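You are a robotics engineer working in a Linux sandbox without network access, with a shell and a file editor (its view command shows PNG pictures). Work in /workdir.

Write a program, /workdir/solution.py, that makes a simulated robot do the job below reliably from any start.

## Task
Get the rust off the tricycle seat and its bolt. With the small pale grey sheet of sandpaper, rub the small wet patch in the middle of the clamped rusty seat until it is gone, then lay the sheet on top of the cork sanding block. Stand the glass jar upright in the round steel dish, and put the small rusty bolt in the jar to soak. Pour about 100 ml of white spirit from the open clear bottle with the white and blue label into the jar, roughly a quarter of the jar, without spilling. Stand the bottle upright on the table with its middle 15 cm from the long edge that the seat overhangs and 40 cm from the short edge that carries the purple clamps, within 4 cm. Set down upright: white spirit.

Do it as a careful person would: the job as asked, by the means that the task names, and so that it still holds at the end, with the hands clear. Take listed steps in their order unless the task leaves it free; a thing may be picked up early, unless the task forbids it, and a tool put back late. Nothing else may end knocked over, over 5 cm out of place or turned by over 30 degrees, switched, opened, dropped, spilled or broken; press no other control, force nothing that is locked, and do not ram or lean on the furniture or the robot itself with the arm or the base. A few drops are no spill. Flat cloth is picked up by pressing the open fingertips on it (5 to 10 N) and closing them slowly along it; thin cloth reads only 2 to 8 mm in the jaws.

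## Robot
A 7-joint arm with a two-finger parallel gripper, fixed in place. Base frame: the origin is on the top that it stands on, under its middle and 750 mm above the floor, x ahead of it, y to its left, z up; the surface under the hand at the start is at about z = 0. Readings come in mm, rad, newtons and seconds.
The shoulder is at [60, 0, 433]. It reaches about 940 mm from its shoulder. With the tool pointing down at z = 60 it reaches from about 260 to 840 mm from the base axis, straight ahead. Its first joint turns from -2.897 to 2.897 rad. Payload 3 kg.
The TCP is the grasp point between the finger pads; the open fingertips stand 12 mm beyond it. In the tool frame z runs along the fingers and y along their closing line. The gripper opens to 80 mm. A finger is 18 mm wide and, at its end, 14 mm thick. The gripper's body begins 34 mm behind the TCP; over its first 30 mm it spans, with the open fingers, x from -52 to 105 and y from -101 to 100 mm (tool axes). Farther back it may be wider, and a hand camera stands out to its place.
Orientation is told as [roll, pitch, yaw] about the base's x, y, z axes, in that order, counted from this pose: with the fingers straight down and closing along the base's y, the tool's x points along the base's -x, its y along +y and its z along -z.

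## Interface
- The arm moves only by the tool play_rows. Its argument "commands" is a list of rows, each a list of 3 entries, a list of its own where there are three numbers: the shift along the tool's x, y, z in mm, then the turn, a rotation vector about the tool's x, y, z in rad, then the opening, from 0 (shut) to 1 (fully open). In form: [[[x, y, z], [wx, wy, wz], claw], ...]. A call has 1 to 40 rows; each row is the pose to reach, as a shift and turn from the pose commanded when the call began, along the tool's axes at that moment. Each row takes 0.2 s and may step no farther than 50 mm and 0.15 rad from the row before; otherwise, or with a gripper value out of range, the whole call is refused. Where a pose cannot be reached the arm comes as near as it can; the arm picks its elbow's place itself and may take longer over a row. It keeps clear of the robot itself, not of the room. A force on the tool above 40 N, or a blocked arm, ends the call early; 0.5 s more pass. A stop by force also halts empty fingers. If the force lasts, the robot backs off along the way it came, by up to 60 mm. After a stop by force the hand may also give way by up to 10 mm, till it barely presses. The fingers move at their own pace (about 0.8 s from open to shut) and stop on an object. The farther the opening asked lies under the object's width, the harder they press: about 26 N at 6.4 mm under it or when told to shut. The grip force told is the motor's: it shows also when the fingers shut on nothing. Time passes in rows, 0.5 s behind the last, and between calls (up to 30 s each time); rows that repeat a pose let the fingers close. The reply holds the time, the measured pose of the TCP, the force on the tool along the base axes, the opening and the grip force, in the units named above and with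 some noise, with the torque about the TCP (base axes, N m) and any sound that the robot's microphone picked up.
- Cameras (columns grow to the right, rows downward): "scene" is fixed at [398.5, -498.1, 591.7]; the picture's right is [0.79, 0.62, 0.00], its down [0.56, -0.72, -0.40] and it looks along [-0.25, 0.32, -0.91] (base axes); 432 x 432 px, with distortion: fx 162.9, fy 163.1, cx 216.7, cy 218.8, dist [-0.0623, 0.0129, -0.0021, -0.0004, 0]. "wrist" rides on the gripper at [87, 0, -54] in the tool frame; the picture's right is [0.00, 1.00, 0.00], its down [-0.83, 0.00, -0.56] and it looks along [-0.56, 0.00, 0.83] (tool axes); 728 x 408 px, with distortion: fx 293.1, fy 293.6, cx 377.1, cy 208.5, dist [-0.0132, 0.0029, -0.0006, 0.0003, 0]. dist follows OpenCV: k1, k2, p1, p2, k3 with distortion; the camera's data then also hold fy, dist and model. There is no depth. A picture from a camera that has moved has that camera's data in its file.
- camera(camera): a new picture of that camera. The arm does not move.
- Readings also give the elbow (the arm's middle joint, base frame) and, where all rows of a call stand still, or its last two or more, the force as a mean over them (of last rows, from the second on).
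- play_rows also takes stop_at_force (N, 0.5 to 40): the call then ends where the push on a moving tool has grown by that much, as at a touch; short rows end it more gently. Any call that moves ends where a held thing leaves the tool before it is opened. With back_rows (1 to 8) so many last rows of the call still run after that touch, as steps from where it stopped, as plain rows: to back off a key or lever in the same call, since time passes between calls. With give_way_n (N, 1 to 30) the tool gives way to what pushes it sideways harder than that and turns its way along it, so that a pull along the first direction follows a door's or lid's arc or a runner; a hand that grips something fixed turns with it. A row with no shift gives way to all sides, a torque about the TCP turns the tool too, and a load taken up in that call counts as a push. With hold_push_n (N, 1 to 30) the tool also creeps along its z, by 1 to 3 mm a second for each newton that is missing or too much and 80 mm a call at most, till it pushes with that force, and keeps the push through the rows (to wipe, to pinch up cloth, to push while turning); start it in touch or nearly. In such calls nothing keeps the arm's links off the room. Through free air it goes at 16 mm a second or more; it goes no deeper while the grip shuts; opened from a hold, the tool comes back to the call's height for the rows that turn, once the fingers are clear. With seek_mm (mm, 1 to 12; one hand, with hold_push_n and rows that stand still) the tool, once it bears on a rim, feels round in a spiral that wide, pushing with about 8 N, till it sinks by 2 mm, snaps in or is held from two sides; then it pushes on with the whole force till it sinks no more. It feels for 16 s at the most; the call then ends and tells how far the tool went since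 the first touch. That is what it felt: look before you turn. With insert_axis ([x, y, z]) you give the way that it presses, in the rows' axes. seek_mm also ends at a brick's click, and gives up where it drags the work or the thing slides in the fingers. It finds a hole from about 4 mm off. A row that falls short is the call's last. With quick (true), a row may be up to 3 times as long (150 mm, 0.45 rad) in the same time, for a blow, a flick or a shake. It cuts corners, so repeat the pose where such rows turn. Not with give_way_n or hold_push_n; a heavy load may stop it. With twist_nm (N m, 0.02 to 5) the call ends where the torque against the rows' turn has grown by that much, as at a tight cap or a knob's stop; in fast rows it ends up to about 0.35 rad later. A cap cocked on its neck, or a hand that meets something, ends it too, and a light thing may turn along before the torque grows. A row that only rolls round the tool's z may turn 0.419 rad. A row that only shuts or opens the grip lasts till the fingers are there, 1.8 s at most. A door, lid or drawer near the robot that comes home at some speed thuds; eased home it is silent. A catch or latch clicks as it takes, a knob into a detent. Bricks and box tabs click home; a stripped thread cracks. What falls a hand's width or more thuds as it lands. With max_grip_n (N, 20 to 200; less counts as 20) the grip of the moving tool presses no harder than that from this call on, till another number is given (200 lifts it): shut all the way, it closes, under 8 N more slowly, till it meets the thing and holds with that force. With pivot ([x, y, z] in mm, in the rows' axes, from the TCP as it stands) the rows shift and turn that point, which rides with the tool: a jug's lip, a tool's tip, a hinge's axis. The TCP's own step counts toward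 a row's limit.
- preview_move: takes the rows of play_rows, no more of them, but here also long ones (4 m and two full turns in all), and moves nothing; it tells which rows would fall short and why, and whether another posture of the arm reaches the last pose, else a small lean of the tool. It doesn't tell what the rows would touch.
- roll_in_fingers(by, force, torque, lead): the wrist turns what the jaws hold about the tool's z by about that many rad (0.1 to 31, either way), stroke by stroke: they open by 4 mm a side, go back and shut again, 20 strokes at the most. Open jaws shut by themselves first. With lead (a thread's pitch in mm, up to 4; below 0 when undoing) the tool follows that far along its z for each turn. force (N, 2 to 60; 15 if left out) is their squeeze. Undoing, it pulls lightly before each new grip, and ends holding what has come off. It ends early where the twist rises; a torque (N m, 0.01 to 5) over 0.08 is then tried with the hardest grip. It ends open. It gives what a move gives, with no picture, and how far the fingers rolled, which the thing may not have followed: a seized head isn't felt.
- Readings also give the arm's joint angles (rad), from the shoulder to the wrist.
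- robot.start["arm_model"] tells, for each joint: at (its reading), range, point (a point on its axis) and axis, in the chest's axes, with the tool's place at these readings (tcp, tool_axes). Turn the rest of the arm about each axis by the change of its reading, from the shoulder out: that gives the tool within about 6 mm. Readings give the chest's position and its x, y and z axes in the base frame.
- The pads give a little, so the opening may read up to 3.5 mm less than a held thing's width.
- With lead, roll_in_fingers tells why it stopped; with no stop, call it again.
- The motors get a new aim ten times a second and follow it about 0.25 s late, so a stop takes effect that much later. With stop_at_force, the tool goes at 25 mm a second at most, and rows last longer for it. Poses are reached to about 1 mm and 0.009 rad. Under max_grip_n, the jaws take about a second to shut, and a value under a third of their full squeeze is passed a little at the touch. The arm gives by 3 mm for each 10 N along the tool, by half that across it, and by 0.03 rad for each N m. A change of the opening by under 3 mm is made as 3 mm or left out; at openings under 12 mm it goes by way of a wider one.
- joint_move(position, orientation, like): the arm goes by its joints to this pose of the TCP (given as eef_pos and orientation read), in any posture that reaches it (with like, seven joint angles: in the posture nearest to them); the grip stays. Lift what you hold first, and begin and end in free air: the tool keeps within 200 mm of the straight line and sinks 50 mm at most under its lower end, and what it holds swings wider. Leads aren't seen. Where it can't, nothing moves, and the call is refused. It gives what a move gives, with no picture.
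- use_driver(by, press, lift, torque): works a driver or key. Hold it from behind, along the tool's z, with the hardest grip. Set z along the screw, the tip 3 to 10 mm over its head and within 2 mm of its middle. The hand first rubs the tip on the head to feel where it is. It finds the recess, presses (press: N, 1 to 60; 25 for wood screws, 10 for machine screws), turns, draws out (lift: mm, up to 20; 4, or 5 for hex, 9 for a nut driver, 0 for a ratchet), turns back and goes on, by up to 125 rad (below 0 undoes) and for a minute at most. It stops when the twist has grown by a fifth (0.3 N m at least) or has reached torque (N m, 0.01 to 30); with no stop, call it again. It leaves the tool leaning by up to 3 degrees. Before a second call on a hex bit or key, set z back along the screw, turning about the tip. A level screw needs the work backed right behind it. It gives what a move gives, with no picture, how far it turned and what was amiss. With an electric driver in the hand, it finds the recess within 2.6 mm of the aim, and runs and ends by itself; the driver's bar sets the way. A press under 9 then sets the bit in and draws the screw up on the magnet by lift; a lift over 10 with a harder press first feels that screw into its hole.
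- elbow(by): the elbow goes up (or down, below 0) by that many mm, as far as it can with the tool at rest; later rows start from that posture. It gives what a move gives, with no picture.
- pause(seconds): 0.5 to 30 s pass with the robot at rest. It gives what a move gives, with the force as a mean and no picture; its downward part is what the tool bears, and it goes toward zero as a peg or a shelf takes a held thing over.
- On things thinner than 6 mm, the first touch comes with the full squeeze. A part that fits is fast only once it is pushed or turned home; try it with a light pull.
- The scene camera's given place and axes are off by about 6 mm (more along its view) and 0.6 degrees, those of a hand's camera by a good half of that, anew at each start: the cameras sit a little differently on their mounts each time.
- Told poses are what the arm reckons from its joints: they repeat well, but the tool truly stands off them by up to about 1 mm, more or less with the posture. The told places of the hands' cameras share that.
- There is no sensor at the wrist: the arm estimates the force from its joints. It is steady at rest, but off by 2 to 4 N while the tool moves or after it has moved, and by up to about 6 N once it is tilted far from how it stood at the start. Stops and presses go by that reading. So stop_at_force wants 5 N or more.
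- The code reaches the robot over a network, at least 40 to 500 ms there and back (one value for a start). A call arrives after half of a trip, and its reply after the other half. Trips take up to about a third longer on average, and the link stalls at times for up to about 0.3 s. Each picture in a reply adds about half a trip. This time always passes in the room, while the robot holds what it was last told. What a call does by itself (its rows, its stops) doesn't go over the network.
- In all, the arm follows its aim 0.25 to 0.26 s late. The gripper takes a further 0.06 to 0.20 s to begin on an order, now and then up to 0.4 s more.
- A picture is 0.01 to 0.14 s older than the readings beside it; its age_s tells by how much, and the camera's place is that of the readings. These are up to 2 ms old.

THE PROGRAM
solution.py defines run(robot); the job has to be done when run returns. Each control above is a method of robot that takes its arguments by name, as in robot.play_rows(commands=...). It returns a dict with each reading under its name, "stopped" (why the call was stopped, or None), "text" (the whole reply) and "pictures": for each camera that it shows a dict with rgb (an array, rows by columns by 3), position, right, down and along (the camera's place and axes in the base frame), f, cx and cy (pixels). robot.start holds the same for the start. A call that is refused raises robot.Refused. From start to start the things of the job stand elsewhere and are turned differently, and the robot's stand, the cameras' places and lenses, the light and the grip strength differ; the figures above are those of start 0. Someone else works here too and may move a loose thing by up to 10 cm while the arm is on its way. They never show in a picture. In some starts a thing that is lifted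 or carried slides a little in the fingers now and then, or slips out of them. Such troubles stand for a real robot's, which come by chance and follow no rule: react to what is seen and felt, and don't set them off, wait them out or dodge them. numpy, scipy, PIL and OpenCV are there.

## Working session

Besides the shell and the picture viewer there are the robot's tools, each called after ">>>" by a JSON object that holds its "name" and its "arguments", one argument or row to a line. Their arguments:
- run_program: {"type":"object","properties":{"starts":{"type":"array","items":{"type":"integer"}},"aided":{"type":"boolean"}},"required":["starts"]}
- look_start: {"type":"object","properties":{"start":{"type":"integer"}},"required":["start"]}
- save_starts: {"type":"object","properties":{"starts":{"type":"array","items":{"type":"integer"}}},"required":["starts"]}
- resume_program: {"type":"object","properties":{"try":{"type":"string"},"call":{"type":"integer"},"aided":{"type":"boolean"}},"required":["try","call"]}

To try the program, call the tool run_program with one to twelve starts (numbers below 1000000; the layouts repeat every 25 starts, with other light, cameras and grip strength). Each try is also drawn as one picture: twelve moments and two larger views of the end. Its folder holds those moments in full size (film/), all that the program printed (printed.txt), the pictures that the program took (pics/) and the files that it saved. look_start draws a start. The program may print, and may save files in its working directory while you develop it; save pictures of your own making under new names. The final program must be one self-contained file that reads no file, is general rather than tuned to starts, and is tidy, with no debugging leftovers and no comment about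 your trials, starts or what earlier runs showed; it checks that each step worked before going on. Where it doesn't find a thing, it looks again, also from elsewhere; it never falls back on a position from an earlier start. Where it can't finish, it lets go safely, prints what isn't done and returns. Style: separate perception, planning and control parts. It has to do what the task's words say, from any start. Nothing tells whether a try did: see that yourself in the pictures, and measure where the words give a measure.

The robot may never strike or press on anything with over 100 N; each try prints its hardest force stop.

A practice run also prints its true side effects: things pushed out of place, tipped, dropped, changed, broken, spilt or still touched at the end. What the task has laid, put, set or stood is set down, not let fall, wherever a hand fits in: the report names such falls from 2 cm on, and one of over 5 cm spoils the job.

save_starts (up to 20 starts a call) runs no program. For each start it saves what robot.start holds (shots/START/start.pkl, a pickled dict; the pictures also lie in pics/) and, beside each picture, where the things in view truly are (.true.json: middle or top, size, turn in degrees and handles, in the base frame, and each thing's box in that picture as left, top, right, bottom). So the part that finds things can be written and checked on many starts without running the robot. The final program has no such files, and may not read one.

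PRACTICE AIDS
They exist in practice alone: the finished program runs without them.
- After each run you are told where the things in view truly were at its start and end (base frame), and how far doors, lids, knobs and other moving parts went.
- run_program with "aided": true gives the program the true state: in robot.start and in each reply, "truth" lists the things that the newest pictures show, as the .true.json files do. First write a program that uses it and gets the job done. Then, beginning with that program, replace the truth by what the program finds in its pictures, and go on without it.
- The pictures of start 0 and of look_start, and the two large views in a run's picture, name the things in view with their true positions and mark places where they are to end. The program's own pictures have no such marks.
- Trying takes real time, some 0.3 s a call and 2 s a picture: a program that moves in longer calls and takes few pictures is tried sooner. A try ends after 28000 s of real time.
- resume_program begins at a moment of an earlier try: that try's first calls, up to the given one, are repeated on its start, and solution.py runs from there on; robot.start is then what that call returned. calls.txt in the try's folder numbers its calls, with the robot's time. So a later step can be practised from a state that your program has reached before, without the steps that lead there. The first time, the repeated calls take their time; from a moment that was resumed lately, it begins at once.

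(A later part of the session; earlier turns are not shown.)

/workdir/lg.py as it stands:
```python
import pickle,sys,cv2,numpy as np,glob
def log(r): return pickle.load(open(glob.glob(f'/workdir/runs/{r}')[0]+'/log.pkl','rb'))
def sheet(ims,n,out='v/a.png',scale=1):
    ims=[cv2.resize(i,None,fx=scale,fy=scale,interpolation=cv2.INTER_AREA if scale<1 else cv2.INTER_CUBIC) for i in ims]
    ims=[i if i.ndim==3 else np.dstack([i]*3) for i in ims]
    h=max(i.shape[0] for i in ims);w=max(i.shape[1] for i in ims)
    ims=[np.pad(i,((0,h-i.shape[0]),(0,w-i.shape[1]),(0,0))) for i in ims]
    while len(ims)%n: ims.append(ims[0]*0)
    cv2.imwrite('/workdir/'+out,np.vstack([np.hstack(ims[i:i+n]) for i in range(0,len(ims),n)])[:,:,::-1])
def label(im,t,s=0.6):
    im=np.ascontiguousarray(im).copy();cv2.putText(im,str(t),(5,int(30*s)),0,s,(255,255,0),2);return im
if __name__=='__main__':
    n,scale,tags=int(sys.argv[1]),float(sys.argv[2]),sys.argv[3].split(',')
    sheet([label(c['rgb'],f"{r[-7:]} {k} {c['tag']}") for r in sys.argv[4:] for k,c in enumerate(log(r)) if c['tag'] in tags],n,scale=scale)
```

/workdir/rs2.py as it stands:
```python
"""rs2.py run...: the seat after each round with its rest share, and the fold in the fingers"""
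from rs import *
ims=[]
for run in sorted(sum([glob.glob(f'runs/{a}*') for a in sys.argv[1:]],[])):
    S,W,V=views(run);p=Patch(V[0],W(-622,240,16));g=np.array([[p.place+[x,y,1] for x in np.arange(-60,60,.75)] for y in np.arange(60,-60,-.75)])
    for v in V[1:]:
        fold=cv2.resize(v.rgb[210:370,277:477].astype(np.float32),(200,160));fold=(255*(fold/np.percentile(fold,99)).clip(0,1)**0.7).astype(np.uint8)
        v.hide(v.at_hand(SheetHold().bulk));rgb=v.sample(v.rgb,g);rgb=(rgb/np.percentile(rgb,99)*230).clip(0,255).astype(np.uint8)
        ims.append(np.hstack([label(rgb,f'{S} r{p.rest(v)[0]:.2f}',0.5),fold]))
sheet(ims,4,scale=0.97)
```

>>> {"name": "run_program", "arguments": {
  "starts": [534,551,552,554,561]
}}

```text
start 534: the program ran to its end; ended at 515 s after 180 calls; force stops 0; side effects: none; picture: runs/083_start534/film.png
truly, at the start (base frame, mm): sandpaper middle [424.0, -113.0, 1.0], its own corners [[430.0, -67.0, 0.0], [386.0, -139.0, 0.0], [418.0, -159.0, 0.0], [463.0, -87.0, 0.0]], 100% lying open; sanding block middle [508.0, -163.0, 15.0], turned -53.0 degrees; glass jar middle [395.0, 211.0, 50.0], turned -145.0 degrees; steel parts dish middle [245.0, -136.0, 21.0], turned -131.0 degrees; rusty bolt middle [389.0, -55.0, 15.0], turned 60.0 degrees; white spirit bottle middle [339.0, -306.0, 122.0], turned 149.0 degrees; work table top [113.0, -424.0, 0.0], turned -135.0 degrees; cordless drill gear slider middle [122.0, -345.0, 238.0], slid to 0.0 (shut 0.0, open 14.0); lamp head middle [264.0, -464.0, 218.0], turned to 0.0 degrees (shut -30.0, open 30.0); lamp button middle [278.0, -452.0, 145.0], slid to -0.0 (shut 0.0, open 4.0); cordless drill middle [115.0, -352.0, 146.0], turned -135.0 degrees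; cordless drill trigger middle [111.0, -356.0, 154.0], slid to -0.0 (shut 0.0, open 9.0); work lamp middle [260.0, -469.0, 142.0], turned 43.0 degrees; battery pack middle [134.0, -332.0, 28.0], turned -135.0 degrees; battery pack middle [260.0, -469.0, 28.0], turned 43.0 degrees; grey primer can cap middle [236.0, -596.0, 186.0], turned -125.0 degrees
truly, at the end (base frame, mm): sandpaper middle [506.0, -175.0, 34.0], its own corners [[468.0, -156.0, 35.0], [514.0, -216.0, 35.0], [545.0, -194.0, 35.0], [498.0, -134.0, 33.0]], 100% lying open; sanding block middle [510.0, -164.0, 15.0], turned -53.0 degrees; glass jar middle [259.0, -148.0, 64.0], turned -135.0 degrees; steel parts dish middle [245.0, -136.0, 21.0], turned -131.0 degrees; white spirit bottle middle [431.0, -282.0, 122.0], turned 149.0 degrees; work table top [113.0, -424.0, 0.0], turned -135.0 degrees; lamp head middle [264.0, -464.0, 218.0], turned to 0.0 degrees (shut -30.0, open 30.0); lamp button middle [278.0, -452.0, 145.0], slid to -0.0 (shut 0.0, open 4.0); work lamp middle [260.0, -469.0, 142.0], turned 43.0 degrees; tricycle seat middle [703.0, -137.0, 8.0], turned -135.0 degrees; cordless drill gear slider middle [122.0, -345.0, 238.0], slid to 0.0 (shut 0.0, open 14.0); cordless drill reversing slider middle [130.0, -341.0, 158.0], slid to 0.0 (shut 0.0, open 6.0); cordless drill middle [115.0, -352.0, 146.0], turned -135.0 degrees; battery pack middle [260.0, -469.0, 28.0], turned 43.0 degrees; cordless drill trigger middle [111.0, -356.0, 154.0], slid to -0.0 (shut 0.0, open 9.0); grey primer can cap middle [236.0, -596.0, 186.0], turned -125.0 degrees
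truly, parts that move: cordless drill gear slider slides from 0 (shut) to 14 (open) mm: 0 at the start, 0 to 0 on the way, 0 at the end; lamp head turns from -30 (shut) to 30 (open) degrees: 0 at the start, 0 to 0 on the way, 0 at the end; lamp button slides from 0 (shut) to 4 (open) mm: -0 at the start, -0 to -0 on the way, -0 at the end; cordless drill trigger slides from 0 (shut) to 9 (open) mm: -0 at the start, -0 to -0 on the way, -0 at the end; cordless drill reversing slider slides from 0 (shut) to 6 (open) mm: 0 at the start, 0 to 0 on the way, 0 at the end; cordless drill wire brush turns from 0 (shut) to 360 (open) degrees: 0 at the start, 0 to 0 on the way, 0 at the end; side clamp release lever turns from 0 (shut) to 12 (open) degrees: -0 at the start, -0 to -0 on the way, -0 at the end; corner clamp release lever turns from 0 (shut) to 12 (open) degrees: -0 at the start, -0 to -0 on the way, -0 at the end
All steps are carried out.
Left on the seat: wet spots that the soaked sheet does not take up, about 29% of the patch's area.

start 551: the program ran to its end; ended at 535 s after 182 calls; force stops 0; side effects: none; picture: runs/083_start551/film.png
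truly, at the start (base frame, mm): sandpaper middle [460.0, -78.0, 1.0], its own corners [[466.0, -32.0, 0.0], [421.0, -103.0, 0.0], [454.0, -123.0, 0.0], [498.0, -52.0, 0.0]], 100% lying open; sanding block middle [542.0, -146.0, 15.0], turned 105.0 degrees; glass jar middle [370.0, 145.0, 50.0], turned -171.0 degrees; steel parts dish middle [249.0, -40.0, 21.0], turned -48.0 degrees; rusty bolt middle [429.0, -195.0, 15.0], turned -118.0 degrees; white spirit bottle middle [478.0, -260.0, 122.0], turned 165.0 degrees; lamp head middle [300.0, -429.0, 218.0], turned to 0.0 degrees (shut -30.0, open 30.0); lamp button middle [313.0, -417.0, 145.0], slid to -0.0 (shut 0.0, open 4.0); cordless drill middle [150.0, -316.0, 146.0], turned -135.0 degrees; work lamp middle [295.0, -433.0, 142.0], turned 43.0 degrees; grey primer can cap middle [271.0, -561.0, 186.0], turned -125.0 degrees; red paint can cap middle [214.0, -624.0, 186.0], turned -150.0 degrees; battery pack middle [295.0, -433.0, 28.0], turned 43.0 degrees; battery pack middle [170.0, -297.0, 28.0], turned -135.0 degrees; grey primer spray can middle [271.0, -561.0, 90.0], turned -125.0 degrees
truly, at the end (base frame, mm): sandpaper middle [533.0, -140.0, 32.0], its own corners [[508.0, -109.0, 30.0], [524.0, -179.0, 30.0], [561.0, -169.0, 30.0], [546.0, -103.0, 30.0]], 96% lying open; sanding block middle [542.0, -144.0, 15.0], turned 105.0 degrees; glass jar middle [267.0, -41.0, 64.0], turned -171.0 degrees; steel parts dish middle [249.0, -40.0, 21.0], turned -48.0 degrees; white spirit bottle middle [462.0, -247.0, 122.0], turned 105.0 degrees; work table top [149.0, -389.0, 0.0], turned -135.0 degrees; lamp head middle [300.0, -429.0, 218.0], turned to 0.0 degrees (shut -30.0, open 30.0); lamp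 button middle [313.0, -417.0, 145.0], slid to -0.0 (shut 0.0, open 4.0); work lamp middle [295.0, -433.0, 142.0], turned 43.0 degrees; tricycle seat middle [738.0, -102.0, 8.0], turned -135.0 degrees; cordless drill gear slider middle [157.0, -310.0, 238.0], slid to 0.0 (shut 0.0, open 14.0); cordless drill reversing slider middle [166.0, -305.0, 158.0], slid to 0.0 (shut 0.0, open 6.0); cordless drill middle [150.0, -316.0, 146.0], turned -135.0 degrees; battery pack middle [295.0, -433.0, 28.0], turned 43.0 degrees; grey primer can cap middle [271.0, -561.0, 186.0], turned -125.0 degrees
truly, parts that move: lamp head turns from -30 (shut) to 30 (open) degrees: 0 at the start, 0 to 0 on the way, 0 at the end; lamp button slides from 0 (shut) to 4 (open) mm: -0 at the start, -0 to -0 on the way, -0 at the end; cordless drill gear slider slides from 0 (shut) to 14 (open) mm: 0 at the start, 0 to 0 on the way, 0 at the end; cordless drill reversing slider slides from 0 (shut) to 6 (open) mm: 0 at the start, 0 to 0 on the way, 0 at the end; cordless drill wire brush turns from 0 (shut) to 360 (open) degrees: 0 at the start, 0 to 0 on the way, 0 at the end; side clamp release lever turns from 0 (shut) to 12 (open) degrees: -0 at the start, -0 to -0 on the way, -0 at the end; corner clamp release lever turns from 0 (shut) to 12 (open) degrees: -0 at the start, -0 to -0 on the way, -0 at the end; side clamp jaw slides from 0 (shut) to 195 (open) mm: 45.6 at the start, 45.6 to 45.6 on the way, 45.6 at the end
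All steps are carried out.
Left on the seat: wet spots that the soaked sheet does not take up, about 39% of the patch's area.

start 552: the program ran to its end; ended at 640 s after 209 calls; force stops 0; side effects: none; picture: runs/083_start552/film.png
truly, at the start (base frame, mm): sandpaper middle [380.0, 470.0, 1.0], its own corners [[352.0, 507.0, 0.0], [371.0, 425.0, 0.0], [408.0, 433.0, 0.0], [389.0, 515.0, 0.0]], 100% lying open; sanding block middle [504.0, 465.0, 15.0], turned -16.0 degrees; glass jar middle [148.0, 621.0, 50.0], turned 83.0 degrees; steel parts dish middle [132.0, 373.0, 21.0], turned -69.0 degrees; rusty bolt middle [263.0, 314.0, 15.0], turned -103.0 degrees; white spirit bottle middle [472.0, 312.0, 122.0], turned 32.0 degrees; work table top [380.0, 30.0, 0.0], turned -90.0 degrees
truly, at the end (base frame, mm): sanding block middle [504.0, 465.0, 15.0], turned -16.0 degrees; glass jar middle [140.0, 374.0, 64.0], turned 82.0 degrees; steel parts dish middle [132.0, 375.0, 21.0], turned -67.0 degrees; white spirit bottle middle [498.0, 354.0, 122.0], turned 54.0 degrees; work table top [380.0, 30.0, 0.0], turned -90.0 degrees; lamp head middle [515.0, 109.0, 218.0], turned to 0.0 degrees (shut -30.0, open 30.0); lamp button middle [516.0, 126.0, 145.0], slid to -0.0 (shut 0.0, open 4.0); cordless drill gear slider middle [330.0, 92.0, 238.0], slid to 0.0 (shut 0.0, open 14.0); cordless drill reversing slider middle [333.0, 101.0, 158.0], slid to 0.0 (shut 0.0, open 6.0); cordless drill middle [330.0, 82.0, 146.0], turned -90.0 degrees; work lamp middle [515.0, 102.0, 142.0], turned 88.0 degrees; tricycle seat middle [594.0, 650.0, 8.0], turned -90.0 degrees; battery pack middle [515.0, 102.0, 28.0], turned 88.0 degrees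; battery pack middle [330.0, 110.0, 28.0], turned -90.0 degrees; grey primer can cap middle [588.0, -5.0, 186.0], turned -80.0 degrees
truly, parts that move: cordless drill gear slider slides from 0 (shut) to 14 (open) mm: 0 at the start, 0 to 0 on the way, 0 at the end; lamp head turns from -30 (shut) to 30 (open) degrees: 0 at the start, 0 to 0 on the way, 0 at the end; cordless drill reversing slider slides from 0 (shut) to 6 (open) mm: 0 at the start, 0 to 0 on the way, 0 at the end; lamp button slides from 0 (shut) to 4 (open) mm: -0 at the start, -0 to -0 on the way, -0 at the end; side clamp release lever turns from 0 (shut) to 12 (open) degrees: -0 at the start, -0 to -0 on the way, -0 at the end; side clamp jaw slides from 0 (shut) to 195 (open) mm: 45.6 at the start, 45.6 to 45.6 on the way, 45.6 at the end; corner clamp release lever turns from 0 (shut) to 12 (open) degrees: -0 at the start, -0 to -0 on the way, -0 at the end; cordless drill wire brush turns from 0 (shut) to 360 (open) degrees: 0 at the start, 0 to 0 on the way, 0 at the end
All steps are carried out.
Left on the seat: wet spots that the soaked sheet does not take up, about 54% of the patch's area.

start 554: the program ran to its end; ended at 737 s after 222 calls; force stops 0; side effects: none; picture: runs/083_start554/film.png
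truly, at the start (base frame, mm): sandpaper middle [219.0, 318.0, 1.0], its own corners [[173.0, 324.0, 0.0], [245.0, 280.0, 0.0], [265.0, 312.0, 0.0], [194.0, 357.0, 0.0]], 100% lying open; sanding block middle [505.0, 350.0, 15.0], turned -40.0 degrees; glass jar middle [59.0, 293.0, 50.0], turned 114.0 degrees; steel parts dish middle [249.0, -7.0, 21.0], turned -148.0 degrees; rusty bolt middle [268.0, 339.0, 15.0], turned -3.0 degrees; white spirit bottle middle [368.0, 373.0, 122.0], turned 39.0 degrees; work table top [530.0, 7.0, 0.0], turned -45.0 degrees; side bar clamp middle [86.0, 574.0, -112.0], turned -32.0 degrees; tricycle seat middle [243.0, 597.0, 8.0], turned -45.0 degrees; side clamp release lever middle [53.0, 594.0, -40.0], turned to -0.0 degrees (shut 0.0, open 12.0); side clamp jaw middle [58.0, 592.0, -72.0], slid to 45.6 (shut 0.0, open 195.0)
truly, at the end (base frame, mm): sandpaper middle [502.0, 355.0, 32.0], its own corners [[469.0, 377.0, 30.0], [501.0, 315.0, 31.0], [535.0, 333.0, 31.0], [502.0, 396.0, 31.0]], 95% lying open; sanding block middle [505.0, 350.0, 15.0], turned -40.0 degrees; glass jar middle [261.0, -9.0, 64.0], turned 67.0 degrees; steel parts dish middle [249.0, -7.0, 21.0], turned -148.0 degrees; white spirit bottle middle [388.0, 321.0, 122.0], turned -20.0 degrees; work table top [530.0, 7.0, 0.0], turned -45.0 degrees; lamp head middle [570.0, 159.0, 218.0], turned to 0.0 degrees (shut -30.0, open 30.0); lamp button middle [558.0, 172.0, 145.0], slid to -0.0 (shut 0.0, open 4.0); work lamp middle [575.0, 154.0, 142.0], turned 133.0 degrees; tricycle seat middle [243.0, 597.0, 8.0], turned -45.0 degrees; cordless drill gear slider middle [451.0, 16.0, 238.0], slid to 0.0 (shut 0.0, open 14.0); cordless drill reversing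 slider middle [447.0, 24.0, 158.0], slid to 0.0 (shut 0.0, open 6.0); cordless drill middle [458.0, 9.0, 146.0], turned -45.0 degrees; battery pack middle [575.0, 154.0, 28.0], turned 133.0 degrees; grey primer can cap middle [702.0, 130.0, 186.0], turned -35.0 degrees
truly, parts that move: side clamp release lever turns from 0 (shut) to 12 (open) degrees: -0 at the start, -0 to -0 on the way, -0 at the end; side clamp jaw slides from 0 (shut) to 195 (open) mm: 45.6 at the start, 45.6 to 45.6 on the way, 45.6 at the end; cordless drill gear slider slides from 0 (shut) to 14 (open) mm: 0 at the start, 0 to 0 on the way, 0 at the end; lamp head turns from -30 (shut) to 30 (open) degrees: 0 at the start, 0 to 0 on the way, 0 at the end; lamp button slides from 0 (shut) to 4 (open) mm: -0 at the start, -0 to -0 on the way, -0 at the end; cordless drill wire brush turns from 0 (shut) to 360 (open) degrees: 0 at the start, 0 to 0 on the way, 0 at the end; corner clamp release lever turns from 0 (shut) to 12 (open) degrees: -0 at the start, -0 to -0 on the way, -0 at the end; corner clamp jaw slides from 0 (shut) to 195 (open) mm: 45.6 at the start, 45.6 to 45.6 on the way, 45.6 at the end
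All steps are carried out.
Left on the seat: wet spots that the soaked sheet does not take up, about 98% of the patch's area.

start 561: the program ran to its end; ended at 570 s after 200 calls; force stops 0; side effects: none; picture: runs/083_start561/film.png
truly, at the start (base frame, mm): sandpaper middle [424.0, -113.0, 1.0], its own corners [[430.0, -67.0, 0.0], [386.0, -139.0, 0.0], [418.0, -159.0, 0.0], [463.0, -87.0, 0.0]], 100% lying open; sanding block middle [546.0, -245.0, 15.0], turned 41.0 degrees; glass jar middle [418.0, 38.0, 50.0], turned -127.0 degrees; steel parts dish middle [231.0, -98.0, 21.0], turned -49.0 degrees; rusty bolt middle [332.0, -172.0, 15.0], turned -67.0 degrees; white spirit bottle middle [393.0, -414.0, 122.0], turned -136.0 degrees; work table top [113.0, -424.0, 0.0], turned -135.0 degrees; lamp head middle [264.0, -464.0, 218.0], turned to 0.0 degrees (shut -30.0, open 30.0); cordless drill gear slider middle [122.0, -345.0, 238.0], slid to 0.0 (shut 0.0, open 14.0); work lamp middle [260.0, -469.0, 142.0], turned 43.0 degrees; cordless drill middle [115.0, -352.0, 146.0], turned -135.0 degrees; grey primer can cap middle [236.0, -596.0, 186.0], turned -125.0 degrees; cordless drill wire brush middle [12.0, -454.0, 202.0], turned to 0.0 degrees (shut 0.0, open 360.0); red paint can cap middle [178.0, -659.0, 186.0], turned -150.0 degrees; battery pack middle [260.0, -469.0, 28.0], turned 43.0 degrees; grey primer spray can middle [236.0, -596.0, 90.0], turned -125.0 degrees
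truly, at the end (base frame, mm): sandpaper middle [542.0, -248.0, 34.0], its own corners [[528.0, -288.0, 33.0], [582.0, -237.0, 34.0], [557.0, -208.0, 33.0], [503.0, -260.0, 35.0]], 93% lying open; sanding block middle [546.0, -245.0, 15.0], turned 41.0 degrees; glass jar middle [232.0, -95.0, 64.0], turned -146.0 degrees; steel parts dish middle [231.0, -98.0, 21.0], turned -49.0 degrees; white spirit bottle middle [429.0, -283.0, 122.0], turned 164.0 degrees; work table top [113.0, -424.0, 0.0], turned -135.0 degrees; lamp head middle [264.0, -464.0, 218.0], turned to 0.0 degrees (shut -30.0, open 30.0); lamp button middle [278.0, -452.0, 145.0], slid to -0.0 (shut 0.0, open 4.0); work lamp middle [260.0, -469.0, 142.0], turned 43.0 degrees; tricycle seat middle [703.0, -137.0, 8.0], turned -135.0 degrees; cordless drill gear slider middle [122.0, -345.0, 238.0], slid to 0.0 (shut 0.0, open 14.0); cordless drill reversing slider middle [130.0, -341.0, 158.0], slid to 0.0 (shut 0.0, open 6.0); cordless drill middle [115.0, -352.0, 146.0], turned -135.0 degrees; battery pack middle [260.0, -469.0, 28.0], turned 43.0 degrees; grey primer can cap middle [236.0, -596.0, 186.0], turned -125.0 degrees
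truly, parts that move: lamp head turns from -30 (shut) to 30 (open) degrees: 0 at the start, 0 to 0 on the way, 0 at the end; cordless drill gear slider slides from 0 (shut) to 14 (open) mm: 0 at the start, 0 to 0 on the way, 0 at the end; cordless drill wire brush turns from 0 (shut) to 360 (open) degrees: 0 at the start, 0 to 0 on the way, 0 at the end; lamp button slides from 0 (shut) to 4 (open) mm: -0 at the start, -0 to -0 on the way, -0 at the end; cordless drill reversing slider slides from 0 (shut) to 6 (open) mm: 0 at the start, 0 to 0 on the way, 0 at the end; cordless drill trigger slides from 0 (shut) to 9 (open) mm: -0 at the start, -0 to -0 on the way, -0 at the end; side clamp release lever turns from 0 (shut) to 12 (open) degrees: -0 at the start, -0 to -0 on the way, -0 at the end; corner clamp release lever turns from 0 (shut) to 12 (open) degrees: -0 at the start, -0 to -0 on the way, -0 at the end
All steps are carried out.
Left on the seat: wet spots that the soaked sheet does not take up, about 31% of the patch's area.
```

```bash
cd /workdir && export OMP_NUM_THREADS=1 OPENBLAS_NUM_THREADS=1 && python ver.py 083 && cp v/a.png v/ver083.png && python rs2.py 083 && cp v/a.png v/rs083.png; for s in 534 551 552 554 561; do echo == $s; cat runs/083_start$s/printed.txt | head -20; done
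```

```text
534 goal [ 424. -283.] 140.0(1.2) -> 42.5(1.2) poured 97.5 rounds 2
551 goal [ 460. -248.] 142.5(1.1) -> 45.0(1.2) poured 97.5 rounds 2
552 goal [500. 350.] 137.5(0.9) -> 40.0(0.7) poured 97.5 rounds 3
554 goal [389. 318.] 130.0(1.0) -> 25.0(0.7) poured 105.0 rounds 3
561 goal [ 424. -283.] 140.0(1.3) -> 35.0(1.2) poured 105.0 rounds 3
== 534
All steps are carried out.
Left on the seat: wet spots that the soaked sheet does not take up, about 29% of the patch's area.
== 551
All steps are carried out.
Left on the seat: wet spots that the soaked sheet does not take up, about 39% of the patch's area.
== 552
All steps are carried out.
Left on the seat: wet spots that the soaked sheet does not take up, about 54% of the patch's area.
== 554
All steps are carried out.
Left on the seat: wet spots that the soaked sheet does not take up, about 98% of the patch's area.
== 561
All steps are carried out.
Left on the seat: wet spots that the soaked sheet does not take up, about 31% of the patch's area.
```

```bash
cd /workdir; cat rs2.py
```

```text
"""rs2.py run...: the seat after each round with its rest share, and the fold in the fingers"""
from rs import *
ims=[]
for run in sorted(sum([glob.glob(f'runs/{a}*') for a in sys.argv[1:]],[])):
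    S,W,V=views(run);p=Patch(V[0],W(-622,240,16));g=np.array([[p.place+[x,y,1] for x in np.arange(-60,60,.75)] for y in np.arange(60,-60,-.75)])
    for v in V[1:]:
        fold=cv2.resize(v.rgb[210:370,277:477].astype(np.float32),(200,160));fold=(255*(fold/np.percentile(fold,99)).clip(0,1)**0.7).astype(np.uint8)
        v.hide(v.at_hand(SheetHold().bulk));rgb=v.sample(v.rgb,g);rgb=(rgb/np.percentile(rgb,99)*230).clip(0,255).astype(np.uint8)
        ims.append(np.hstack([label(rgb,f'{S} r{p.rest(v)[0]:.2f}',0.5),fold]))
sheet(ims,4,scale=0.97)
```

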